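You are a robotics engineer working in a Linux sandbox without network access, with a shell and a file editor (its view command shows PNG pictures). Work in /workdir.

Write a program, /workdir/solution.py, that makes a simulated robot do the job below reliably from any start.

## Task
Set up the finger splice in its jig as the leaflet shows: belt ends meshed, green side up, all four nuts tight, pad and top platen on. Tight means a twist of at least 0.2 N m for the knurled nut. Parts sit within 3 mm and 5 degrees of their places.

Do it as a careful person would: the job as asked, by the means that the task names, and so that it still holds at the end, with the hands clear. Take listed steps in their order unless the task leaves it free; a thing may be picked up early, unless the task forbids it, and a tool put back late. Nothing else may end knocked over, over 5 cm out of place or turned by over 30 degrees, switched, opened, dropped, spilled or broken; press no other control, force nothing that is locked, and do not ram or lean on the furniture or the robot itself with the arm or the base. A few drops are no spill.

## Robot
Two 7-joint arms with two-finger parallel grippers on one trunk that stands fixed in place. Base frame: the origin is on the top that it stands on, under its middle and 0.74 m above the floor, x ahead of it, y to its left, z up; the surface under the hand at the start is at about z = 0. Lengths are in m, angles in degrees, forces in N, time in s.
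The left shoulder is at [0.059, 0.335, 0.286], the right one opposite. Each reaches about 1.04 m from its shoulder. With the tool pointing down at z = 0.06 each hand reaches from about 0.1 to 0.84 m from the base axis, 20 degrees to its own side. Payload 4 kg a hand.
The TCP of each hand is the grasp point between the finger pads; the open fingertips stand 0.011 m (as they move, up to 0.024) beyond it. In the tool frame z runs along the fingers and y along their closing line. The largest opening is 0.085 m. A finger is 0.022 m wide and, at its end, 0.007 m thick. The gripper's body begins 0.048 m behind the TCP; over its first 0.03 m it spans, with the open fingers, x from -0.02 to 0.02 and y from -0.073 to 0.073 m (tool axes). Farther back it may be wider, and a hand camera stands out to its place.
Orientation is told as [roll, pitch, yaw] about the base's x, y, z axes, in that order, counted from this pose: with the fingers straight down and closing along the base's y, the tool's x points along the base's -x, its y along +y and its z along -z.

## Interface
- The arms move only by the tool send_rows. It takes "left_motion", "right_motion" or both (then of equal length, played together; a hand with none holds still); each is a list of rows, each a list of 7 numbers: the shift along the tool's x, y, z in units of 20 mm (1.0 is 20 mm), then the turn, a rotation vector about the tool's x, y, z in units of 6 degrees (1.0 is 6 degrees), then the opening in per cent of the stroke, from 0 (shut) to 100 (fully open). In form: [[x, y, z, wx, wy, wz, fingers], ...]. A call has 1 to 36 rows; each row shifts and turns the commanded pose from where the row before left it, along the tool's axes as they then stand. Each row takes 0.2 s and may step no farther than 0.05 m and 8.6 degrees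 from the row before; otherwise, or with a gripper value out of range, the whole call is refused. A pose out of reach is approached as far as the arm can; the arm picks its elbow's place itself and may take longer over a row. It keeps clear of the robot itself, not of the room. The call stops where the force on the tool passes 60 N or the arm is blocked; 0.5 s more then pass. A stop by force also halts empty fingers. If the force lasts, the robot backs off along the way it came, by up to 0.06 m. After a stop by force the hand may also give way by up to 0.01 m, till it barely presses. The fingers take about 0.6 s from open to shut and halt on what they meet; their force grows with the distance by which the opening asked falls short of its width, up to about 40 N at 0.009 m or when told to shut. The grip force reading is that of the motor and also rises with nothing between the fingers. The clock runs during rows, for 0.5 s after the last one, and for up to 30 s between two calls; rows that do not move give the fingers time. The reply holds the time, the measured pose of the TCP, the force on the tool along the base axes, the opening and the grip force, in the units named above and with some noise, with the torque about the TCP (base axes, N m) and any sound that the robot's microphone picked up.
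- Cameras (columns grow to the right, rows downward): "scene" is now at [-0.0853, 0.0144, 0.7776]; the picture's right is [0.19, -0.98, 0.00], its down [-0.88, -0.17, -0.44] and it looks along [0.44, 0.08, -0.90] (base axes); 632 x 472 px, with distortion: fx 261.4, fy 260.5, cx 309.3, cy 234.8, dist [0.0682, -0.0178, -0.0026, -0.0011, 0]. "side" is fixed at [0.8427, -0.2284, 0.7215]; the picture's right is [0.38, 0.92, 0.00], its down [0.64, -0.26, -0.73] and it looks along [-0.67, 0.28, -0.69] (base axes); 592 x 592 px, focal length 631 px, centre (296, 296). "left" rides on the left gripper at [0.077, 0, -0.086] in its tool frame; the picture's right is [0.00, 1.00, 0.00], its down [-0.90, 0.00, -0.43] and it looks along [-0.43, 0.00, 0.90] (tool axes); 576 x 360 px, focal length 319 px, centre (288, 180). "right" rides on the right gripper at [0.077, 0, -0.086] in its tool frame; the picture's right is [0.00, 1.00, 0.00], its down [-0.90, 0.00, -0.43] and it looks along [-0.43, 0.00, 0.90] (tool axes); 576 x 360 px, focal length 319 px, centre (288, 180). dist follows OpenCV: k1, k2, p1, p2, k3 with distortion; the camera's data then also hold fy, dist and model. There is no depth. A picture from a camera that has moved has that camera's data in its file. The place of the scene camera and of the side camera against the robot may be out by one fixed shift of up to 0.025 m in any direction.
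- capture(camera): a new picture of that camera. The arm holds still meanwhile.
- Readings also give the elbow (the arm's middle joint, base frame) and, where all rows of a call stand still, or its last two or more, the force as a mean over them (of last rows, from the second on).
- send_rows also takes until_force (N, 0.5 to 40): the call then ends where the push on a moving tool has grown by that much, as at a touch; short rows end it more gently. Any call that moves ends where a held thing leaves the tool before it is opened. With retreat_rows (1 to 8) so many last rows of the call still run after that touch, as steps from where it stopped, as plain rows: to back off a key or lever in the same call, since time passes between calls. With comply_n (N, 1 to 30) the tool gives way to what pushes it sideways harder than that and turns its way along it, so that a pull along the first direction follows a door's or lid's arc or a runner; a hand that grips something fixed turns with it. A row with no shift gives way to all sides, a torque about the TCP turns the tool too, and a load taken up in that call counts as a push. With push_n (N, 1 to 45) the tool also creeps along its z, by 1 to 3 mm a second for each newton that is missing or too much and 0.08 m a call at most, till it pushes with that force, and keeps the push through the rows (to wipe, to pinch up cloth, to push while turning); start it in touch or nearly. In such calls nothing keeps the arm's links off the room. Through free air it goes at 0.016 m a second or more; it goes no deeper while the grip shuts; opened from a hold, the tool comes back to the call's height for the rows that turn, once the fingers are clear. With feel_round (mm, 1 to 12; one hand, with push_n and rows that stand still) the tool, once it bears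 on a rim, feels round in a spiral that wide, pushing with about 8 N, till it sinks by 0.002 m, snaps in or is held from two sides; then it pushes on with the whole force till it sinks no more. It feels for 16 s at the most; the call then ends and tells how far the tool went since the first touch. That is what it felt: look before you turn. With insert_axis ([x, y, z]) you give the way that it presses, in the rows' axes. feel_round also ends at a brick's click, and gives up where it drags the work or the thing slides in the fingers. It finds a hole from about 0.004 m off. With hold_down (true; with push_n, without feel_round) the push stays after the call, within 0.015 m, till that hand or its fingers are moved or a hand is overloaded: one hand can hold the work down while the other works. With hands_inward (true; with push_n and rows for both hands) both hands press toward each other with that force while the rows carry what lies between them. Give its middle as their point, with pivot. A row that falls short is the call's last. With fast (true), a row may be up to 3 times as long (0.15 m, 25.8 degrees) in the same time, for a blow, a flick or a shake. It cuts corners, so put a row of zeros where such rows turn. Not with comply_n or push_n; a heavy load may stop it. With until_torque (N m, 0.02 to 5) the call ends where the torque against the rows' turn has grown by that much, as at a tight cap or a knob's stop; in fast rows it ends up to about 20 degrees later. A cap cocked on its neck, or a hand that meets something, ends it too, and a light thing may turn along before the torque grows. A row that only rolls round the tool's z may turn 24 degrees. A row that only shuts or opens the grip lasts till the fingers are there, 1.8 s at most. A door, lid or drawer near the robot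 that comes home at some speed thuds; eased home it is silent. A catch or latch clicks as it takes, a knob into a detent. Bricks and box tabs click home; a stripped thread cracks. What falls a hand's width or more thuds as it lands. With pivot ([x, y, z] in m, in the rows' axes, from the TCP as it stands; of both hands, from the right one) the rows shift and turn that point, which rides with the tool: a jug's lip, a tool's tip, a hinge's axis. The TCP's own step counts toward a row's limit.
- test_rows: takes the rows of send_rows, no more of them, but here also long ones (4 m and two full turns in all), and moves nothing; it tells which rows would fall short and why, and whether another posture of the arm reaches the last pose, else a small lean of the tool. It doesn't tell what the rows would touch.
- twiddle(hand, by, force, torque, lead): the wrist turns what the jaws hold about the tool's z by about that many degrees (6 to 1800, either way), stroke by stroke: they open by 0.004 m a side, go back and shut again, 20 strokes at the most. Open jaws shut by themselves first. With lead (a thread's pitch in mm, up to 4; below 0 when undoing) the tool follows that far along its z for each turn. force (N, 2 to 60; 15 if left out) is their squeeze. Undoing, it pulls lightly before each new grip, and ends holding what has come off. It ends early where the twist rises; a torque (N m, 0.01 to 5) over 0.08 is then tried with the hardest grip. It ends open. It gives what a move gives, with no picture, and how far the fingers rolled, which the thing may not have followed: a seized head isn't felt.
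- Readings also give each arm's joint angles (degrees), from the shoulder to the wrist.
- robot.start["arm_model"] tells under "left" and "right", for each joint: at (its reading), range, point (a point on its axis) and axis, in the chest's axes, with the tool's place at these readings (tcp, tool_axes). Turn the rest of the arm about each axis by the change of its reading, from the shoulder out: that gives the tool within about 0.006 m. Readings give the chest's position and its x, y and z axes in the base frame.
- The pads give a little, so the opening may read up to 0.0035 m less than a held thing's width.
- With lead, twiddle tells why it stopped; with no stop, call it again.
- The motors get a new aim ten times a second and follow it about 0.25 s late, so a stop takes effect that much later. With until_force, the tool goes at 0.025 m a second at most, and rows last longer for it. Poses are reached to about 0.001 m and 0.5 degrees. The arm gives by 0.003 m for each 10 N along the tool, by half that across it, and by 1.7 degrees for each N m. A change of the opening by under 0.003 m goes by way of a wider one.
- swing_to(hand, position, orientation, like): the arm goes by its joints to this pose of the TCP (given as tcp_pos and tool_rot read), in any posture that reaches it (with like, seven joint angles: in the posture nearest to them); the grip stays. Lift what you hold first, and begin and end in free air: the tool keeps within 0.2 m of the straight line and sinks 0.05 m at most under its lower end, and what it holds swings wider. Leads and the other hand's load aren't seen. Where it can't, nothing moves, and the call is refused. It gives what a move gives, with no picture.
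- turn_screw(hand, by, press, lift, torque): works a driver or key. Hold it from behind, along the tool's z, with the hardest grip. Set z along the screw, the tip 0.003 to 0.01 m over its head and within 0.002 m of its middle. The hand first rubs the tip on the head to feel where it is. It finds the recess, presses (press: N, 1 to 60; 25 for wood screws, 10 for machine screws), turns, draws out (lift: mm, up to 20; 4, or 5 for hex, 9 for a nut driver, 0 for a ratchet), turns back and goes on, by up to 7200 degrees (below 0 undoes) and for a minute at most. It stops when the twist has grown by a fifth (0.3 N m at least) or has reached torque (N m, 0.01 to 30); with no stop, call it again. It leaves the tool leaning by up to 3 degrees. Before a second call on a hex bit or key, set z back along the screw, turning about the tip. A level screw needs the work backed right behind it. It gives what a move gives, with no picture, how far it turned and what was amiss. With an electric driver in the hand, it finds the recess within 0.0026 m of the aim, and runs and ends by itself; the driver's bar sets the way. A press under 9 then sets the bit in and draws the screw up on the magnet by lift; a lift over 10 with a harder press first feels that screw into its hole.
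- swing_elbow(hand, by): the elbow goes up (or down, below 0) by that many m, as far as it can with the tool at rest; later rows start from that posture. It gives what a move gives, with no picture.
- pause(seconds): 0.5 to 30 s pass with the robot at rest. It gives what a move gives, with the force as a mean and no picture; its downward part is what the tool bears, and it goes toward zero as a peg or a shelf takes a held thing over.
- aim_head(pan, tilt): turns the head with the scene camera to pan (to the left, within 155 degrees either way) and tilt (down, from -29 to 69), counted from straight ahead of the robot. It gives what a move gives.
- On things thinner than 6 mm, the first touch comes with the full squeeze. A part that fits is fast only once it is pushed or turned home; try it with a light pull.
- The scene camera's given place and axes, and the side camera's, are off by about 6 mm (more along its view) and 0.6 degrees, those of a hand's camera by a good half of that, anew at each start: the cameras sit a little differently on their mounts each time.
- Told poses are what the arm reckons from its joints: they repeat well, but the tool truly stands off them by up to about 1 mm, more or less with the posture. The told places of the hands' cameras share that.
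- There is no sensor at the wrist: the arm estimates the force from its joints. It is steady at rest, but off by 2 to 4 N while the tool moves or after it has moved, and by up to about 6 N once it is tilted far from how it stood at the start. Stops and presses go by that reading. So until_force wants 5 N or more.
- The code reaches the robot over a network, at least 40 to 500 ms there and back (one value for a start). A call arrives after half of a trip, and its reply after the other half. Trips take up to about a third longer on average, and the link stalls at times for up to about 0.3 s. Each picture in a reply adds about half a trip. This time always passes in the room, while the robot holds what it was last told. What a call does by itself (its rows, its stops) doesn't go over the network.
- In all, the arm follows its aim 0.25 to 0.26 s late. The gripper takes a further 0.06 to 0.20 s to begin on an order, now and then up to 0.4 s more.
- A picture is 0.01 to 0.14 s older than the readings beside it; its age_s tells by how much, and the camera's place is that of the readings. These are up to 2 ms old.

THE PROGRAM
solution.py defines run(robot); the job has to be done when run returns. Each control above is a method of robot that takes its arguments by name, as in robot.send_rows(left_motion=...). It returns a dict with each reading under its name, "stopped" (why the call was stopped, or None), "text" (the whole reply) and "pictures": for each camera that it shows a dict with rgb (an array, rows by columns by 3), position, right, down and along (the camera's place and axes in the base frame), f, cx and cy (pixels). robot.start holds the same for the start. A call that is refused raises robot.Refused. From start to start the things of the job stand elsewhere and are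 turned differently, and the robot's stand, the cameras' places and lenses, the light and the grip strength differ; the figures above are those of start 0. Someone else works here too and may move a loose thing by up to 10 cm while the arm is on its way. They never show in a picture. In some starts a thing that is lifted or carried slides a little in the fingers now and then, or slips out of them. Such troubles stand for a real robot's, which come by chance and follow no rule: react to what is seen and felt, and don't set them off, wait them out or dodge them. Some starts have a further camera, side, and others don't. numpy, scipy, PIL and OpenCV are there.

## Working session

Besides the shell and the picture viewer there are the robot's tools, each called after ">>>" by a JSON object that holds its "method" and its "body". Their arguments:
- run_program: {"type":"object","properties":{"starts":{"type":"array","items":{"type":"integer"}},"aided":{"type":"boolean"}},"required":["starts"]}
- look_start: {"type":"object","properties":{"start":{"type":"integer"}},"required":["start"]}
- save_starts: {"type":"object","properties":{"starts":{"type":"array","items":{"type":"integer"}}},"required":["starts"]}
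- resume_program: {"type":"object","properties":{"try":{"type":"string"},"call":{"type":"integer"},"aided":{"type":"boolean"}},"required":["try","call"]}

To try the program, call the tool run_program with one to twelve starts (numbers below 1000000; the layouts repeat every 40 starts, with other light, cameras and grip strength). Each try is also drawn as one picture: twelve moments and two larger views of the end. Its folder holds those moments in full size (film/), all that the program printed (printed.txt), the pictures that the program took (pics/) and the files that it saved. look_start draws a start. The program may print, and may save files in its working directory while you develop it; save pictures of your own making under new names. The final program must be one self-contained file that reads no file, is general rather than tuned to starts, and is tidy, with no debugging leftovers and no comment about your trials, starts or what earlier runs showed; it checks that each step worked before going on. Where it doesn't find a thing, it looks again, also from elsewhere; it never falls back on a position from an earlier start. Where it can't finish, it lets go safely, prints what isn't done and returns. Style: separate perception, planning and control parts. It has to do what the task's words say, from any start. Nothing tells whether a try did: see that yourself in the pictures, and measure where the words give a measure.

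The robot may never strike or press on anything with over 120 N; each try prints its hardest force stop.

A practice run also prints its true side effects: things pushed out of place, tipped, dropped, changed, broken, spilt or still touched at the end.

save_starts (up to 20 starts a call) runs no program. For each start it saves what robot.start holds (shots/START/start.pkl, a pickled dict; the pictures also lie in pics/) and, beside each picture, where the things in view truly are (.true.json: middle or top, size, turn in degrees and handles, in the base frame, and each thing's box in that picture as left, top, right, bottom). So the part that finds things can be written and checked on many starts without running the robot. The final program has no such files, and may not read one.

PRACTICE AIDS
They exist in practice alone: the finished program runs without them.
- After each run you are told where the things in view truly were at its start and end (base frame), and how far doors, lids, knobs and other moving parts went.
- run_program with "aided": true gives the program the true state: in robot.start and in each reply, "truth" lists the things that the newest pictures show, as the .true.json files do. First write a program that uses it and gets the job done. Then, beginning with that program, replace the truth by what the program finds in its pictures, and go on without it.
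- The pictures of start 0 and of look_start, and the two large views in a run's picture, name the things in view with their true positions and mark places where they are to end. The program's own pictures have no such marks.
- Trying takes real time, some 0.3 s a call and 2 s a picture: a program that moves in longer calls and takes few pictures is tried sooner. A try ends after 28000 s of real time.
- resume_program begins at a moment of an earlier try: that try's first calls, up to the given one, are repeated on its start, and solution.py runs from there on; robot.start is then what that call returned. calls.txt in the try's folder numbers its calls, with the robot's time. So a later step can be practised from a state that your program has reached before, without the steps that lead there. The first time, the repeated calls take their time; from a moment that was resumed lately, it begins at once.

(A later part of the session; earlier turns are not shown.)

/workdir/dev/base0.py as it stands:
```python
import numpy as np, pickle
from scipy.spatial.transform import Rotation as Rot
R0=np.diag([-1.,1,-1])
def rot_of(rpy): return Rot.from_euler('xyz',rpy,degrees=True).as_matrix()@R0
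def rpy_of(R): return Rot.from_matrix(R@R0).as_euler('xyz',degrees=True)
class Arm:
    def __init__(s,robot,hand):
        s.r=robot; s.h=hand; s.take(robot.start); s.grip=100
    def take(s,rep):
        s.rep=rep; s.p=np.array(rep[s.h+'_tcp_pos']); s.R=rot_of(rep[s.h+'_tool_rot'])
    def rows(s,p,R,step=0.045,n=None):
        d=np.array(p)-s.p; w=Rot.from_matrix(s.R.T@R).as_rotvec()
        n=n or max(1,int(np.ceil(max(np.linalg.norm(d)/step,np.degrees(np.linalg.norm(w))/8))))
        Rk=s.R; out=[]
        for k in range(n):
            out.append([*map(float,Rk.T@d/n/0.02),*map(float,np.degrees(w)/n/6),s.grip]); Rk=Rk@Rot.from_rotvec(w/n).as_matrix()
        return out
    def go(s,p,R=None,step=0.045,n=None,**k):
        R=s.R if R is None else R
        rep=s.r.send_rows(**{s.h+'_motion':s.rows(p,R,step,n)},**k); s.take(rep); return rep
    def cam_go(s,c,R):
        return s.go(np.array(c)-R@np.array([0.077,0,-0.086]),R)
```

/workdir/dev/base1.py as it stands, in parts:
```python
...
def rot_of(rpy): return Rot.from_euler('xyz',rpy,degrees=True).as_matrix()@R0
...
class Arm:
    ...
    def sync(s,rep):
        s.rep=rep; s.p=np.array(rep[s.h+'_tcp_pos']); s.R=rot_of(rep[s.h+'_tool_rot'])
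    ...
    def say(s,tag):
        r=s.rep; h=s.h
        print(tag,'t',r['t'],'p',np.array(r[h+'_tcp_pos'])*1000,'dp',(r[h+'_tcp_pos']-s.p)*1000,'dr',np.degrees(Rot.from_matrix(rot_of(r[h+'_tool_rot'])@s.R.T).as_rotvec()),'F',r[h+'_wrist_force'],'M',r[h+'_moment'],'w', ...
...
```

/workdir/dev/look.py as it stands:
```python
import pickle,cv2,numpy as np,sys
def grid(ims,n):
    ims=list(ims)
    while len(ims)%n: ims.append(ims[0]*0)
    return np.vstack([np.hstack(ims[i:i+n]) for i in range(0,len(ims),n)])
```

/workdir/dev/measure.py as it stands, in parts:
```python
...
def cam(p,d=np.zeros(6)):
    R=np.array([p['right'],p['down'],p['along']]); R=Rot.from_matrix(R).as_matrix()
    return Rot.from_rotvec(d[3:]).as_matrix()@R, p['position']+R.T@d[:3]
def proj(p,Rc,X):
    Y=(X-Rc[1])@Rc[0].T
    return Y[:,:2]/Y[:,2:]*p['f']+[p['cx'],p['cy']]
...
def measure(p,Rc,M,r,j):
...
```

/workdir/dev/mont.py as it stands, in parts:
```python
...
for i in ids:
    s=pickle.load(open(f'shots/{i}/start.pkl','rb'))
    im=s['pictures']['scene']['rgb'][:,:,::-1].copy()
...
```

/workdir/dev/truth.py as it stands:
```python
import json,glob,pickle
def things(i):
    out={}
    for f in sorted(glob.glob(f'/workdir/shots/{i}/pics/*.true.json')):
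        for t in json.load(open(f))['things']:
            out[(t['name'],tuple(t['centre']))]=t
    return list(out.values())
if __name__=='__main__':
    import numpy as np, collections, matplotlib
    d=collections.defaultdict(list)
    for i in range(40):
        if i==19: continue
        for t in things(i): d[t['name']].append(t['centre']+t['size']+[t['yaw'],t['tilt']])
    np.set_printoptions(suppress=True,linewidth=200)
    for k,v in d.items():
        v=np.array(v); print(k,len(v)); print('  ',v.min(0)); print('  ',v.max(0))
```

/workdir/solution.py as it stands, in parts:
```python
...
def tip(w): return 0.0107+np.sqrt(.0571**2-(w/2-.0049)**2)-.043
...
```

>>> {"method": "run_program", "body": {"starts": [0], "aided": true}}

```text
start 0: the program ran to its end; ended at 294 s after 97 calls; force stops 0; side effects: none; picture: runs/008_start0/film.png
truly, at the start (base frame, m): lower platen middle [0.129, 0.029, 0.005], turned 143.0 degrees; fingered belt end middle [0.218, 0.27, 0.017], turned -90.0 degrees; fingered belt end middle [0.292, 0.27, 0.017], turned -90.0 degrees; clamp bar middle [0.428, 0.304, 0.005], turned 67.0 degrees; clamp bar middle [0.123, -0.117, 0.005], turned 59.0 degrees; silicone pad middle [0.34, -0.33, 0.015], turned -90.0 degrees; top platen middle [0.384, -0.166, 0.019], turned 1.0 degrees; knurled nut middle [0.335, 0.396, 0.008], turned -53.0 degrees; knurled nut middle [0.388, 0.179, 0.008], turned 118.0 degrees; knurled nut middle [0.412, -0.067, 0.008], turned -42.0 degrees; knurled nut middle [0.352, -0.251, 0.008], turned 149.0 degrees; leaflet middle [0.557, -0.091, 0.133], turned -93.0 degrees; green belting coil middle [0.585, 0.5, 0.02], turned -60.0 degrees
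truly, at the end (base frame, m): lower platen middle [0.27, -0.02, 0.015], turned -89.0 degrees; fingered belt end middle [0.27, 0.041, 0.023], turned -90.0 degrees; fingered belt end middle [0.27, -0.08, 0.023], turned 90.0 degrees; clamp bar middle [0.27, -0.097, 0.032], turned 90.0 degrees; clamp bar middle [0.123, -0.117, 0.005], turned 59.0 degrees; silicone pad middle [0.34, -0.33, 0.015], turned -90.0 degrees; top platen middle [0.384, -0.166, 0.019], turned 1.0 degrees; knurled nut middle [0.335, 0.396, 0.008], turned -53.0 degrees; knurled nut middle [0.388, 0.179, 0.008], turned 118.0 degrees; knurled nut middle [0.412, -0.067, 0.008], turned -42.0 degrees; knurled nut middle [0.305, -0.098, 0.042], turned 57.0 degrees; leaflet middle [0.557, -0.091, 0.133], turned -93.0 degrees
.0379 0.1 ['fingers rolled: 770.0', 'strokes: 5']
force: [1.4, 0.6, 2.4]
right_mean force: [1.41, 0.8, 2.45]
right_moment: [0.05, 0.31, 0.06]
right_width: 0.0379
right_grip_force: 0.1
right_joint angles: [83.8, 38.5, 56.4, 127.4, -50.8, 40.5, -171.5]
right_elbow: [0.0971, -0.0659, 0.6118]
chest position: [-0.0, 0.0, 0.286]
chest axes: [[1.0, 0.0, 0.0], [0.0, 1.0, 0.0], [0.0, 0.0, 1.0]]
head pan, tilt: [10.9, 63.6]
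fingers rolled: 770.0
strokes: 5 [83.8, 38.5, 56.4, 127.4, -50.8, 40.5, -171.5] [-0.6, -0.9, -0.1] [{'name': 'knurled nut', 'centre': [0.335, 0.396, 0.008], 'size': [0.026, 0.026, 0.016], 'yaw': -53.0, 'tilt': 0, 'foot_top_z': [0.0, 0.016]}, {'name': 'knurled nut', 'centre': [0.388, 0.179, 0.008], 'size': [0.026, 0.026, 0.016], 'yaw': 118.0, 'tilt': 0, 'foot_top_z': [0.0, 0.016]}, {'name': 'knurled nut', 'centre': [0.412, -0.067, 0.008], 'size': [0.026, 0.026, 0.016], 'yaw': -42.0, 'tilt': 0, 'foot_top_z': [0.0, 0.016]}, {'name': 'knurled nut', 'centre': [0.305, -0.098, 0.042], 'size': [0.026, 0.026, 0.016], 'yaw': 148.0, 'tilt': 0, 'foot_top_z': [0.034, 0.05]}]
twiddle t 292.6 p [304.5 -98.   63.9] dp [0. 0. 0.] dr [0. 0. 0.] F [1.0, -0.5, 1.5] M [0.11, 0.15, -0.04] w 0.0379 0.0 ['fingers rolled: 180.0', 'strokes: 4', 'stopped: the twist at the wrist rose to the torque asked for']
right_moment: [0.11, 0.15, -0.04]
right_width: 0.0379
right_grip_force: 0.0
right_joint angles: [49.5, 28.1, 7.2, 126.5, -6.1, 25.2, -41.3]
right_elbow: [0.1929, -0.1829, 0.6569]
chest position: [-0.0, 0.0, 0.286]
chest axes: [[1.0, 0.0, 0.0], [0.0, 1.0, 0.0], [0.0, 0.0, 1.0]]
head pan, tilt: [10.9, 63.6]
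fingers rolled: 180.0
strokes: 4
stopped: the twist at the wrist rose to the torque asked for [49.5, 28.1, 7.2, 126.5, -6.1, 25.2, -41.3] [0.1, 1.0, 176.3] [{'name': 'knurled nut', 'centre': [0.335, 0.396, 0.008], 'size': [0.026, 0.026, 0.016], 'yaw': -53.0, 'tilt': 0, 'foot_top_z': [0.0, 0.016]}, {'name': 'knurled nut', 'centre': [0.388, 0.179, 0.008], 'size': [0.026, 0.026, 0.016], 'yaw': 118.0, 'tilt': 0, 'foot_top_z': [0.0, 0.016]}, {'name': 'knurled nut', 'centre': [0.412, -0.067, 0.008], 'size': [0.026, 0.026, 0.016], 'yaw': -42.0, 'tilt': 0, 'foot_top_z': [0.0, 0.016]}, {'name': 'knurled nut', 'centre': [0.305, -0.098, 0.042], 'size': [0.026, 0.026, 0.016], 'yaw': 57.0, 'tilt': 0, 'foot_top_z': [0.034, 0.05]}]
go t 293.8 p [304.5 -98.3 124.5] dp [ 0.  -0.3  0.6] dr [ 0.1  -0.01  0.  ] F [1.7, 0.3, 0.9] M [0.15, 0.3, 0.02] w 0.0379 0.1 []
real 419.5881242752075
```

```bash
cd /workdir; grep -E "^(go|down|jaw|insert|nut|twiddle|swing|\[)" runs/008_start0/printed.txt | cut -c1-260 | grep -v "^down" ; grep -c . runs/008_start0/calls.txt; tail -12 runs/008_start0/calls.txt; grep -o "'centre': \[0.30[45], -0.09[^}]*" runs/008_start0/printed.txt;  python3 - <<'E'
import sys; sys.path.insert(0,'dev')
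from look import *
P=pickle.load(open('runs/008_start0/pics.pkl','rb'))
print([(i,p['tag']) for i,p in enumerate(P)])
ims=[p['rgb'][::-1,::-1,::-1] for p in P]
cv2.imwrite('dev/a.png',grid([ims[i] for i in (1,3,5,9,15,17,21,23,26,27,28,32)],3))
E
```

```text
swing t 13.7 p [200.  679.3 379.7] dp [0. 0. 0.] dr [0. 0. 0.] F [2.3, 1.7, -0.6] M [-0.16, 0.1, -0.03] w 0.0852 0.0 []
[-66.0, 8.6, 2.9, 83.7, -0.4, 87.9, -111.0]
jaw t 27.5 p [129.1  28.5  21.6] dp [ 0.1  -0.5  -0.32] dr [ 0.02 -0.14 -0.  ] F [1.0, -0.8, 1.7] M [0.17, 0.17, -0.01] w 0.0559 39.5 []
go t 33.8 p [269.1 -19.9  74.7] dp [-0.5  -0.2  -0.22] dr [ 0.2  -0.1  -0.13] F [0.8, -0.6, 0.8] M [0.26, 0.17, 0.17] w 0.0559 39.4 []
insert t 39.1 p [270.2 -19.9  31.4] dp [ 0.6  -0.2   1.48] dr [ 0.    0.   -0.13] F [0.1, -1.0, 6.9] M [0.02, 0.02, 0.14] w 0.0559 39.8 []
jaw t 40.9 p [270.2 -20.   31.4] dp [ 0.6  -0.3   1.48] dr [ 0.1   0.   -0.23] F [-0.5, -0.4, 2.0] M [0.17, -0.04, 0.14] w 0.0643 0.0 []
jaw t 51.7 p [218.  247.8  37. ] dp [ 0.   -0.2  -0.47] dr [-0.  -0.1 -0.1] F [0.7, 0.1, 3.5] M [0.35, 0.22, 0.05] w 0.0403 40.4 []
go t 57.2 p [269.3  17.8  51.5] dp [-0.08 -1.   -1.27] dr [-0.2  -0.2  -0.03] F [0.8, -1.1, 0.9] M [0.21, 0.11, 0.14] w 0.0403 39.9 []
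insert t 59.1 p [269.9  18.4  42.9] dp [ 0.52 -0.4   1.43] dr [-0.1  -0.1   0.07] F [0.9, -2.9, 9.6] M [0.41, 0.28, -0.02] w 0.0403 40.5 []
jaw t 61.1 p [269.8  18.4  42.9] dp [ 0.42 -0.4   1.43] dr [-0.1  -0.2  -0.03] F [1.5, -1.1, 4.1] M [0.33, 0.23, 0.09] w 0.048 0.2 []
jaw t 70.5 p [292.6 247.8  37. ] dp [ 0.6  -0.2  -0.47] dr [-0.1  0.  -0.2] F [-0.2, -1.1, 2.1] M [0.16, -0.01, 0.09] w 0.0403 40.2 []
go t 80.0 p [270.  -58.6  52.2] dp [ 0.18 -0.4  -0.57] dr [-0.1  -0.1   0.17] F [0.1, 1.3, 2.2] M [0.32, 0.13, 0.32] w 0.0401 39.6 []
insert t 81.7 p [269.8 -58.1  49.3] dp [-0.02  0.1   7.83] dr [-0.3  -0.2  -0.13] F [-0.1, 0.5, 0.1] M [0.03, 0.15, 0.11] w 0.0401 39.9 ["stopped in row 5 (right hand): the force on the tool changed by as much as was asked; the commanded pose now lies on the r
jaw t 83.2 p [270.  -59.3  49.2] dp [ 0.2 -1.2 -0.1] dr [ 0.5  0.1 -0. ] F [-0.2, -0.6, 1.6] M [0.13, 0.04, 0.02] w 0.0475 0.0 []
jaw t 101.6 p [428.6 303.3  27. ] dp [ 0.6  -0.7   0.43] dr [ 0.23 -0.22 -0.1 ] F [0.3, -0.5, 1.9] M [0.13, 0.11, -0.09] w 0.0199 39.6 []
go t 110.1 p [269.3 -97.8  70.2] dp [-0.75 -0.1  -1.37] dr [-0.    0.2  -0.43] F [0.5, -1.3, 0.5] M [0.28, 0.2, 0.19] w 0.0199 39.9 []
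insert t 113.2 p [270.3 -97.5  51.8] dp [0.25 0.2  2.23] dr [ 0.2   0.2  -0.43] F [-0.2, -3.9, 8.3] M [0.47, 0.19, 0.02] w 0.0199 40.1 []
jaw t 115.0 p [270.2 -97.6  51.8] dp [0.15 0.1  2.23] dr [ 0.1   0.2  -0.43] F [-0.7, -2.3, 1.8] M [0.24, 0.05, 0.1] w 0.0281 0.1 []
jaw t 124.5 p [ 350.9 -251.1   28.3] dp [-1.1  -0.1  -0.92] dr [-0.  -0.1 -0.2] F [0.2, -1.0, 1.9] M [0.24, 0.13, -0.07] w 0.0252 39.9 []
go t 127.6 p [304.1 -97.2  98.5] dp [-0.95  0.3  -0.72] dr [-0.  -0.1 -0.2] F [-0.2, -2.1, 2.1] M [0.46, -0.18, -0.01] w 0.0252 39.6 []
go t 128.3 p [304.7 -96.5  72.5] dp [-0.35  1.   -0.72] dr [-0.  -0.2 -0.2] F [-1.7, -1.2, 3.0] M [0.25, -0.19, 0.18] w 0.0252 39.7 []
nut touch t 130.5 p [304.5 -98.2  67.8] dp [-0.55 -0.7   3.58] dr [-0.1 -0.1 -0.2] F [-0.2, -0.6, 4.0] M [0.12, 0.14, -0.01] w 0.0252 39.9 ["stopped in row 7 (right hand): the force on the tool changed by as much as was asked; the commanded pose now lies on th
twiddle t 195.4 p [305.3 -97.6  65. ] dp [0. 0. 0.] dr [0. 0. 0.] F [0.2, 0.1, 0.2] M [-0.09, 0.15, -0.19] w 0.0379 0.0 ['fingers rolled: 1030.0', 'strokes: 6']
twiddle t 255.4 p [304.7 -97.7  63.6] dp [0. 0. 0.] dr [0. 0. 0.] F [1.4, 0.6, 2.4] M [0.05, 0.31, 0.06] w 0.0379 0.1 ['fingers rolled: 770.0', 'strokes: 5']
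twiddle t 292.6 p [304.5 -98.   63.9] dp [0. 0. 0.] dr [0. 0. 0.] F [1.0, -0.5, 1.5] M [0.11, 0.15, -0.04] w 0.0379 0.0 ['fingers rolled: 180.0', 'strokes: 4', 'stopped: the twist at the wrist rose to the torque asked for']
go t 293.8 p [304.5 -98.3 124.5] dp [ 0.  -0.3  0.6] dr [ 0.1  -0.01  0.  ] F [1.7, 0.3, 0.9] M [0.15, 0.3, 0.02] w 0.0379 0.1 []
97
86 128.3 s send_rows
87 128.4 s capture
88 130.5 s send_rows
89 130.6 s capture
90 195.4 s twiddle
91 195.5 s capture
92 255.4 s twiddle
93 255.4 s capture
94 292.6 s twiddle
95 292.7 s capture
96 293.8 s send_rows
97 293.9 s capture
'centre': [0.305, -0.098, 0.044], 'size': [0.026, 0.026, 0.016], 'yaw': -161.0, 'tilt': 0, 'foot_top_z': [0.036, 0.052]
'centre': [0.305, -0.098, 0.042], 'size': [0.026, 0.026, 0.016], 'yaw': 148.0, 'tilt': 0, 'foot_top_z': [0.034, 0.05]
'centre': [0.305, -0.098, 0.042], 'size': [0.026, 0.026, 0.016], 'yaw': 57.0, 'tilt': 0, 'foot_top_z': [0.034, 0.05]
[(0, 'hover'), (1, 'at'), (2, 'held'), (3, 'above'), (4, 'in'), (5, 'done'), (6, 'hover'), (7, 'at'), (8, 'held'), (9, 'above'), (10, 'in'), (11, 'done'), (12, 'hover'), (13, 'at'), (14, 'held'), (15, 'above'), (16, 'in'), (17, 'done'), (18, 'hover'), (19, 'at'), (20, 'held'), (21, 'above'), (22, 'in'), (23, 'done'), (24, 'hover'), (25, 'at'), (26, 'held'), (27, 'above'), (28, 'touch'), (29, 'tw'), (30, 'tw'), (31, 'tw'), (32, 'end')]
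```

View /workdir/dev/a.png

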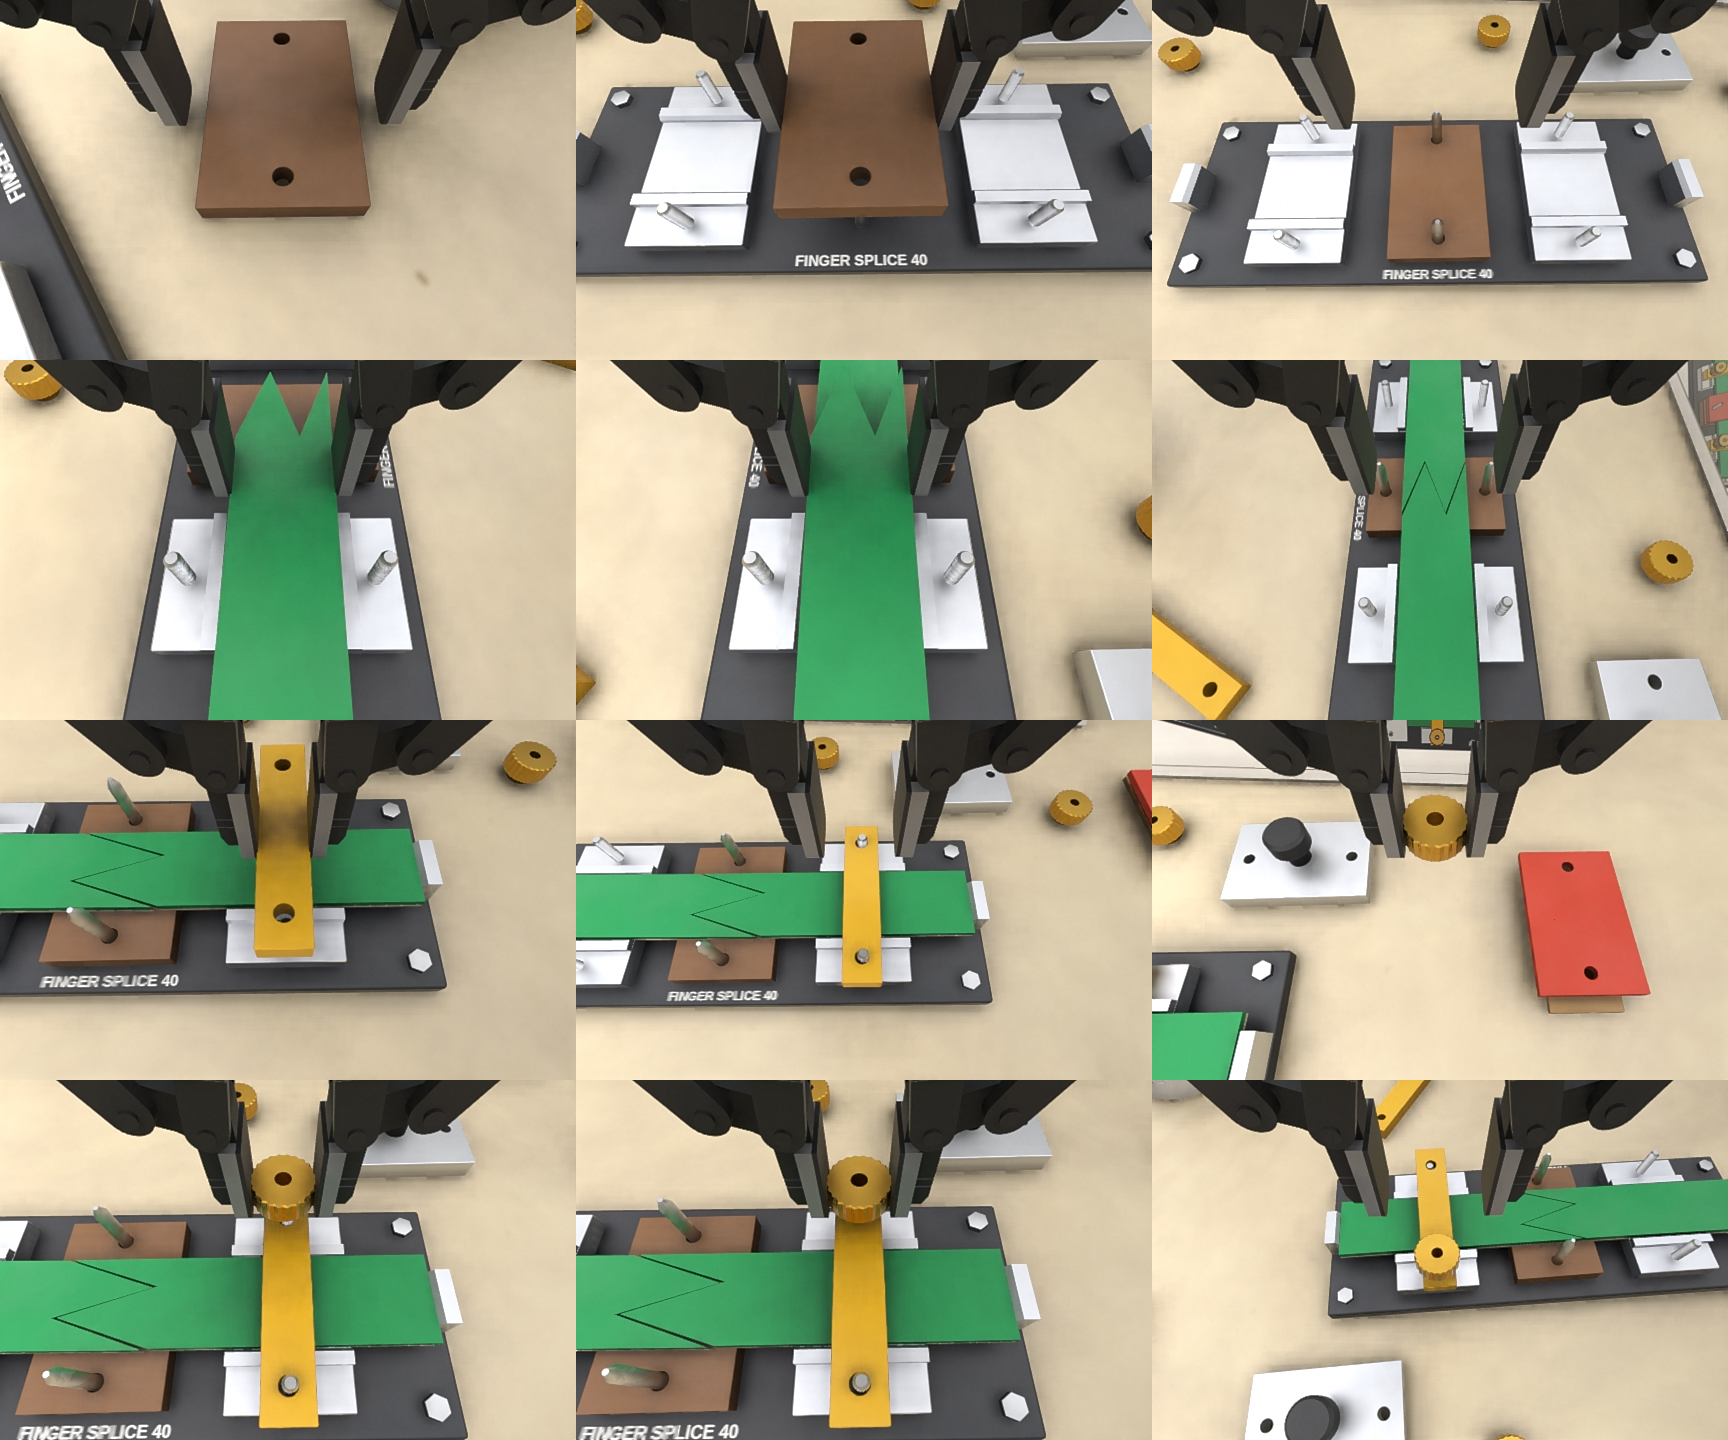

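```bash
cd /workdir; cat dev/base1.py > solution.py; cat >> solution.py <<'E'
def run(robot):
    R=Arm(robot,'right') if 'right_tcp_pos' in robot.start else None
    if R is None:
        robot.start.update(robot.pause(seconds=.5)); R=Arm(robot,'right')
    t0=time.time()
    def nut():
        rep=robot.capture(camera='right'); return [(t['centre'],t['yaw'],t['tilt']) for t in rep['truth'] if ('nut' in t['name'] or 'bar' in t['name']) and t['centre'][2]>.02]
    def rows(r,**k):
        rep=robot.send_rows(right_motion=r,**k); R.sync(rep); R.say('rows'); print('    ',rep['right_tool_rot'],rep['right_joint angles'],rep.get("right joints allow a turn about the tool's z of"),round(time.time()-t0)); return rep
    def roll(a,g): n=int(np.ceil(abs(a)/23.9)); return [[0,0,0,0,0,a/n/6,g]]*n
    print(nut())
    rows([[0,0,.04,0,0,0,0]]+roll(280,0)); print(nut())
    for k in range(4):
        rows([[0,0,0,0,0,0,40]]+roll(-300,40)+[[0,0,.04,0,0,0,40]])
        rows([[0,0,0,0,0,0,26]]+roll(300,26)); print(nut())
    for tq in (0.3,0.3,0.5,0.7):
        rep=robot.twiddle(hand='right',by=720,force=15,torque=tq,lead=1.0); R.sync(rep); R.say('twiddle'); print(rep['right_tool_rot'],nut(),round(time.time()-t0))
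E
```

```text
(no output)
```

>>> {"method": "resume_program", "body": {"try": "008_start0", "call": 88, "aided": true}}

```text
start 0: the program ran to its end; ended at 341 s after 23 calls; force stops 0; side effects: none; picture: runs/009_start0/film.png
truly, at the start (base frame, m): lower platen middle [0.129, 0.029, 0.005], turned 143.0 degrees; fingered belt end middle [0.218, 0.27, 0.017], turned -90.0 degrees; fingered belt end middle [0.292, 0.27, 0.017], turned -90.0 degrees; clamp bar middle [0.428, 0.304, 0.005], turned 67.0 degrees; clamp bar middle [0.123, -0.117, 0.005], turned 59.0 degrees; silicone pad middle [0.34, -0.33, 0.015], turned -90.0 degrees; top platen middle [0.384, -0.166, 0.019], turned 1.0 degrees; knurled nut middle [0.335, 0.396, 0.008], turned -53.0 degrees; knurled nut middle [0.388, 0.179, 0.008], turned 118.0 degrees; knurled nut middle [0.412, -0.067, 0.008], turned -42.0 degrees; knurled nut middle [0.352, -0.251, 0.008], turned 149.0 degrees; leaflet middle [0.557, -0.091, 0.133], turned -93.0 degrees; green belting coil middle [0.585, 0.5, 0.02], turned -60.0 degrees
truly, at the end (base frame, m): lower platen middle [0.27, -0.02, 0.015], turned -89.0 degrees; fingered belt end middle [0.27, 0.041, 0.023], turned -90.0 degrees; fingered belt end middle [0.27, -0.08, 0.022], turned 90.0 degrees; clamp bar middle [0.27, -0.097, 0.032], turned 90.0 degrees; clamp bar middle [0.123, -0.117, 0.005], turned 59.0 degrees; silicone pad middle [0.34, -0.33, 0.015], turned -90.0 degrees; top platen middle [0.384, -0.166, 0.019], turned 1.0 degrees; knurled nut middle [0.335, 0.396, 0.008], turned -53.0 degrees; knurled nut middle [0.388, 0.179, 0.008], turned 118.0 degrees; knurled nut middle [0.412, -0.067, 0.008], turned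 -42.0 degrees; knurled nut middle [0.305, -0.098, 0.042], turned 47.0 degrees; leaflet middle [0.557, -0.091, 0.133], turned -93.0 degrees
, -63.3, 124.2, 60.0, 48.9, 96.7] [360.0, -90.0] 27
rows t 156.8 p [304.5 -98.6  63.7] dp [0. 0. 0.] dr [0. 0. 0.] F [1.2, -5.2, -1.0] M [0.09, 0.34, 0.16] w 0.0252 10.4 []
     [0.0, -0.3, 79.4] [86.2, 42.0, 63.2, 127.6, -56.3, 46.2, -85.1] [100.0, -360.0] 33
[([0.269, -0.097, 0.03], 90.0, 0), ([0.305, -0.098, 0.045], 2.0, 0)]
rows t 162.1 p [305.1 -97.5  64.5] dp [0. 0. 0.] dr [0. 0. 0.] F [0.2, -0.3, 1.9] M [0.09, 0.17, -0.01] w 0.0336 0.1 []
     [0.3, -0.2, 20.1] [0.9, 47.7, -64.0, 124.4, 60.9, 49.4, 95.8] [360.0, -90.0] 38
rows t 166.8 p [304.7 -98.3  62.9] dp [0. 0. 0.] dr [0. 0. 0.] F [1.4, -4.8, -1.1] M [-0.04, 0.24, -0.05] w 0.0252 10.3 []
     [0.0, -0.3, 79.3] [84.2, 40.1, 59.5, 127.6, -54.2, 43.4, -87.5] [100.0, -360.0] 46
[([0.269, -0.097, 0.03], 90.0, 0), ([0.305, -0.098, 0.044], 68.0, 0)]
rows t 172.2 p [304.9 -97.4  63.3] dp [0. 0. 0.] dr [0. 0. 0.] F [1.6, -0.7, 0.2] M [0.18, 0.29, -0.02] w 0.0336 0.0 []
     [0.2, -0.1, 19.8] [0.6, 48.6, -65.0, 124.3, 61.8, 50.4, 94.7] [360.0, -90.0] 51
rows t 177.0 p [304.6 -98.6  61.9] dp [0. 0. 0.] dr [0. 0. 0.] F [0.4, -5.1, 1.7] M [-0.02, 0.0, 0.06] w 0.0252 9.8 []
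     [-0.1, -0.1, 79.5] [82.8, 39.0, 56.8, 127.5, -52.5, 41.6, -89.3] [100.0, -360.0] 59
[([0.269, -0.097, 0.03], 90.0, 1), ([0.305, -0.098, 0.043], 137.0, 0)]
twiddle t 218.1 p [304.5 -98.2  60. ] dp [0. 0. 0.] dr [0. 0. 0.] F [-1.3, 0.5, 0.3] M [0.11, -0.06, 0.09] w 0.0379 0.0 ['fingers rolled: 401.0', 'strokes: 4', 'stopped: the twist at the wrist rose to the torque asked for']
[-0.1, 0.2, 70.8] [([0.27, -0.097, 0.032], 90.0, 8), ([0.305, -0.098, 0.042], 74.0, 0)] 123
twiddle t 230.6 p [304.5 -98.3  59.7] dp [0. 0. 0.] dr [0. 0. 0.] F [0.9, 0.5, 1.8] M [0.02, 0.12, -0.07] w 0.0379 0.0 ['fingers rolled: 2.0', 'strokes: 2', 'stopped: the twist at the wrist rose to the torque asked for']
[0.1, 0.3, 53.5] [([0.27, -0.097, 0.032], 90.0, 7), ([0.305, -0.098, 0.042], 66.0, 0)] 138
twiddle t 290.5 p [305.  -98.1  59.4] dp [0. 0. 0.] dr [0. 0. 0.] F [3.1, -0.3, -0.5] M [0.07, 0.49, 0.01] w 0.0379 0.0 ['fingers rolled: 590.0', 'strokes: 4']
[0.1, 0.5, 4.2] [([0.27, -0.097, 0.032], 90.0, 7), ([0.305, -0.098, 0.042], 49.0, 0)] 207
twiddle t 341.2 p [304.9 -97.4  59.2] dp [0. 0. 0.] dr [0. 0. 0.] F [0.4, -2.2, 0.3] M [0.37, 0.06, -0.13] w 0.0379 0.1 ['fingers rolled: 239.0', 'strokes: 5', 'stopped: it turns too hard, or the strokes slip, at about 0.43 N m']
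[0.3, -0.2, 93.0] [([0.27, -0.097, 0.032], 90.0, 7), ([0.305, -0.098, 0.042], 47.0, 0)] 287
```

```bash
cd /workdir; cut -c1-200 runs/009_start0/printed.txt | head -16
```

```text
[([0.269, -0.097, 0.03], 90.0, 0), ([0.305, -0.098, 0.047], 149.0, 0)]
rows t 135.2 p [304.5 -98.3  66.9] dp [0. 0. 0.] dr [0. 0. 0.] F [0.5, -5.2, 0.4] M [0.07, 0.23, 0.01] w 0.0252 40.4 []
     [-0.1, -0.3, 79.6] [90.5, 47.6, 72.6, 127.6, -60.8, 54.1, -79.6] [110.0, -360.0] 7
[([0.269, -0.097, 0.03], 90.0, 0), ([0.305, -0.098, 0.046], -131.0, 0)]
rows t 141.3 p [305.  -97.1  65.9] dp [0. 0. 0.] dr [0. 0. 0.] F [1.0, -0.1, 3.4] M [0.21, 0.32, 0.0] w 0.0341 0.0 []
     [-0.1, -0.1, 20.0] [1.4, 47.2, -63.6, 124.1, 60.1, 49.5, 96.3] [360.0, -90.0] 14
rows t 146.2 p [304.8 -98.1  64.3] dp [0. 0. 0.] dr [0. 0. 0.] F [1.2, -3.8, -1.2] M [-0.06, 0.25, -0.04] w 0.0252 10.1 []
     [-0.1, -0.2, 79.2] [85.5, 40.8, 61.4, 127.5, -54.8, 44.8, -87.0] [100.0, -360.0] 21
[([0.269, -0.097, 0.03], 90.0, 0), ([0.305, -0.098, 0.045], -67.0, 0)]
rows t 152.1 p [305.5 -97.5  65.4] dp [0. 0. 0.] dr [0. 0. 0.] F [0.5, 0.5, 1.7] M [0.0, 0.24, -0.06] w 0.0336 0.0 []
     [0.2, -0.1, 20.0] [1.2, 47.0, -63.3, 124.2, 60.0, 48.9, 96.7] [360.0, -90.0] 27
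rows t 156.8 p [304.5 -98.6  63.7] dp [0. 0. 0.] dr [0. 0. 0.] F [1.2, -5.2, -1.0] M [0.09, 0.34, 0.16] w 0.0252 10.4 []
     [0.0, -0.3, 79.4] [86.2, 42.0, 63.2, 127.6, -56.3, 46.2, -85.1] [100.0, -360.0] 33
[([0.269, -0.097, 0.03], 90.0, 0), ([0.305, -0.098, 0.045], 2.0, 0)]
rows t 162.1 p [305.1 -97.5  64.5] dp [0. 0. 0.] dr [0. 0. 0.] F [0.2, -0.3, 1.9] M [0.09, 0.17, -0.01] w 0.0336 0.1 []
     [0.3, -0.2, 20.1] [0.9, 47.7, -64.0, 124.4, 60.9, 49.4, 95.8] [360.0, -90.0] 38
```

```bash
cd /workdir
cat > dev/col.py <<'E'
import sys; sys.path.insert(0,'dev')
from look import *
from truth import things
import collections,json
np.set_printoptions(precision=2,suppress=True,linewidth=200)
D=collections.defaultdict(list)
for i in range(40):
    if i==19: continue
    s=pickle.load(open(f'shots/{i}/start.pkl','rb'))
    for c in ('scene','left','right'):
        im=s['pictures'][c]['rgb'].astype(float)+1
        lc=np.dstack([np.log(im[...,0]/im[...,1]),np.log(im[...,2]/im[...,1]),np.log(im[...,1])])
        m=(lc[...,0]>0.0)&(lc[...,0]<.22)&(lc[...,1]<-.12)&(lc[...,1]>-.4)&(im[...,1]>90)
        if m.mean()<.08: continue
        tb=np.median(lc[m],0); D['table '+c[:1].replace('r','l')].append(tb)
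        for t in json.load(open(f'shots/{i}/pics/000_{c}.true.json'))['things']:
            if t['name'] in('leaflet','green belting coil'): continue
            l,u,r,b=t['box']
            if l<2 or u<2 or r>im.shape[1]-2 or b>im.shape[0]-2: continue
            w=max(1,(r-l)//5);h=max(1,(b-u)//5); x=(l+r)//2;y=(u+b)//2
            if 'top' in t['name'] or 'nut' in t['name']: w*=2;h*=2
            if 'bar' in t['name']: w=h=1
            v=lc[y-h:y+h+1,x-w:x+w+1].reshape(-1,3)
            D[t['name']+' '+c[:1].replace('r','l')].append(np.median(v,0)-tb)
for k in sorted(D):
    v=np.array(D[k]); print(f'{k:22}',len(v),*[np.percentile(v[:,j],[2,15,50,85,98]) for j in range(3)])
def poly(t):
    a=np.radians(t['yaw']); R=np.array([[np.cos(a),-np.sin(a)],[np.sin(a),np.cos(a)]]); sx,sy=t['size'][:2]
    if 'nut' in t['name']: k=np.linspace(0,6.28,40); p=.013*np.c_[np.cos(k),np.sin(k)]
    else:
        k=np.linspace(-.5,.5,60); o=k*0+.5; p=np.vstack([np.c_[k,o],np.c_[k,-o],np.c_[o,k],np.c_[-o,k]])*[sx,sy]
    return p@R.T+t['centre'][:2]
from scipy.spatial.distance import cdist
G=[]
for i in range(40):
    if i==19: continue
    T=things(i)
    for a in range(len(T)):
        for b in range(a): G.append((round(cdist(poly(T[a]),poly(T[b])).min()*1000),i,T[a]['name'],T[b]['name']))
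print(sorted(g for g in G if not ('belt end' in g[2] and 'belt end' in g[3]))[:22])
E
python3 dev/col.py
```

```text
Traceback (most recent call last):
  File "/workdir/dev/col.py", line 18, in <module>
    l,u,r,b=t['box']
            ~^^^^^^^
KeyError: 'box'
```

```bash
cd /workdir; sed -i "s/if t\['name'\] in('leaflet','green belting coil'): continue/if t['name'] in('leaflet','green belting coil') or 'box' not in t: continue/" dev/col.py; python3 dev/col.py
```

```text
clamp bar l            34 [0.01 0.13 0.15 0.16 0.17] [-0.97 -0.91 -0.85 -0.8  -0.62] [-0.09 -0.08 -0.05 -0.02  0.06]
clamp bar s            65 [0.05 0.1  0.15 0.16 0.17] [-1.01 -0.94 -0.86 -0.71 -0.42] [-0.15 -0.08 -0.05 -0.03 -0.01]
fingered belt end l    3 [-1.03 -1.02 -0.99 -0.89 -0.85] [-0.32 -0.32 -0.32 -0.32 -0.32] [-0.22 -0.22 -0.21 -0.12 -0.09]
fingered belt end s    68 [-1.11 -1.08 -1.04 -0.99 -0.68] [-0.36 -0.35 -0.34 -0.33 -0.24] [-0.26 -0.24 -0.22 -0.2  -0.14]
knurled nut l          63 [0.03 0.13 0.15 0.16 0.16] [-0.75 -0.72 -0.7  -0.63 -0.55] [-0.29 -0.13 -0.07 -0.02  0.01]
knurled nut s          131 [0.1  0.13 0.14 0.15 0.17] [-0.61 -0.58 -0.54 -0.5  -0.45] [-0.39 -0.27 -0.18 -0.1  -0.04]
lower platen l         17 [0.2  0.21 0.21 0.22 0.29] [-0.15 -0.15 -0.13 -0.11 -0.1 ] [-0.62 -0.6  -0.59 -0.55 -0.44]
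lower platen s         34 [0.2  0.21 0.22 0.23 0.24] [-0.17 -0.16 -0.13 -0.12 -0.11] [-0.64 -0.63 -0.61 -0.59 -0.53]
silicone pad l         16 [0.8  0.81 0.83 0.85 0.85] [-0.06 -0.05 -0.04 -0.04 -0.03] [-0.88 -0.87 -0.85 -0.81 -0.8 ]
silicone pad s         34 [0.81 0.84 0.85 0.86 0.87] [-0.07 -0.06 -0.06 -0.05 -0.04] [-0.9  -0.89 -0.87 -0.84 -0.81]
table l                70 [0.02 0.05 0.08 0.12 0.15] [-0.23 -0.2  -0.16 -0.14 -0.13] [5.08 5.16 5.27 5.37 5.49]
table s                34 [0.03 0.07 0.09 0.12 0.16] [-0.22 -0.2  -0.17 -0.15 -0.13] [5.1  5.19 5.28 5.37 5.46]
top platen l           18 [-0.1  -0.09 -0.09 -0.08 -0.07] [0.16 0.17 0.18 0.19 0.19] [-0.11 -0.01  0.14  0.18  0.2 ]
top platen s           34 [-0.09 -0.09 -0.08 -0.07 -0.05] [0.14 0.16 0.17 0.18 0.19] [-0.08 -0.05  0.01  0.1   0.13]
[(1, 27, 'clamp bar', 'fingered belt end'), (2, 15, 'clamp bar', 'fingered belt end'), (8, 27, 'clamp bar', 'fingered belt end'), (12, 39, 'clamp bar', 'fingered belt end'), (16, 30, 'silicone pad', 'clamp bar'), (16, 31, 'silicone pad', 'clamp bar'), (17, 21, 'top platen', 'silicone pad'), (18, 12, 'clamp bar', 'fingered belt end'), (19, 7, 'silicone pad', 'clamp bar'), (19, 15, 'clamp bar', 'fingered belt end'), (21, 8, 'leaflet', 'top platen'), (22, 2, 'knurled nut', 'silicone pad'), (22, 25, 'silicone pad', 'clamp bar'), (22, 37, 'knurled nut', 'silicone pad'), (23, 12, 'silicone pad', 'lower platen'), (23, 13, 'knurled nut', 'lower platen'), (23, 35, 'leaflet', 'lower platen'), (24, 29, 'leaflet', 'clamp bar'), (25, 2, 'knurled nut', 'top platen'), (25, 21, 'clamp bar', 'lower platen'), (25, 31, 'knurled nut', 'clamp bar'), (26, 5, 'knurled nut', 'top platen')]
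```

```bash
cd /workdir; cat > dev/ov2.py <<'E'
exec(open('dev/measure.py').read().split("x=np.r_[")[0])
from truth import things
import itertools
d=np.r_[-1.3e-3,-2.9e-3,1.05e-3,np.radians([.05,.26,-.28])]
def box(im,p,Rc,lo,hi,R=np.eye(3),t=np.zeros(3),col=(0,0,255),k=1.5):
    C=np.array(list(itertools.product(*zip(lo,hi))))@R.T+t
    for a in range(8):
        for b in (1,2,4):
            if not a&b:
                X=np.linspace(C[a],C[a|b],30); X=X[((X-Rc[1])@Rc[0][2])>.01]
                if len(X)>1: cv2.polylines(im,[(proj(p,Rc,X)*k).astype('i')],False,col,1)
def big(p,k=1.5): return cv2.resize(p['rgb'][:,:,::-1],None,fx=k,fy=k,interpolation=cv2.INTER_CUBIC)
def tip(w): return 0.0107+np.sqrt(.0571**2-(w/2-.0049)**2)-.043
ims=[]
Q=pickle.load(open('runs/008_start0/pics.pkl','rb'))
for i in (1,26):
    p=Q[i]; im=big(p); w=p['w']; t=tip(w)
    for s in (1,-1):
        for x,y0,y1,z0,z1 in ((.011,0,.008,-.012,0),(.011,0,.015,-.038,-.012),(.019,0,.03,-.07,-.038)):
            box(im,p,cam(p,d),(-x,s*(w/2+y0),t+z0),(x,s*(w/2+y1),t+z1),rot_of(p['rot']),np.array(p['tcp']))
    ims.append(im)
Q=pickle.load(open('runs/004_start0/pics.pkl','rb'))
Rz=lambda a:Rot.from_euler('z',a,degrees=True).as_matrix()
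st=pickle.load(open('shots/0/start.pkl','rb'))['pictures']
for p,dd in ((st['right'],d),(Q[17],d*0)):
    im=big(p); R=Rz(-3)@Rot.from_euler('y',-62,degrees=True).as_matrix()
    box(im,p,cam(p,dd),(0,-.21,0),(.297,.21,.0001),R,np.array([.557,-.091,.003])+Rz(-3)@[-.0965,0,0])
    box(im,p,cam(p,dd),(-.07,-.058,0),(.07,.058,.006),t=np.array([.255,.27,0]))
    ims.append(im)
p=st['side']; im=big(p)
box(im,p,cam(p),(-.05,-.05,0),(.05,.05,.13)); box(im,p,cam(p),(-.05,-.05,0),(.05,.05,.2),t=np.array([.06,.33,0])); box(im,p,cam(p),(-.02,-.02,.13),(.02,.02,.7),col=(255,0,0))
box(im,p,cam(p),(0,-.21,0),(.297,.21,.0001),R,np.array([.557,-.091,.003])+Rz(-3)@[-.0965,0,0])
ims.append(im[:540,:864])
p=pickle.load(open('runs/008_start0/pics.pkl','rb'))[0]; im=big(p); box(im,p,cam(p,d),(-.05,-.05,0),(.05,.05,.13)); ims.append(im)
cv2.imwrite('dev/a.png',grid(ims,2))
E
python3 dev/ov2.py
```

```text
(no output)
```

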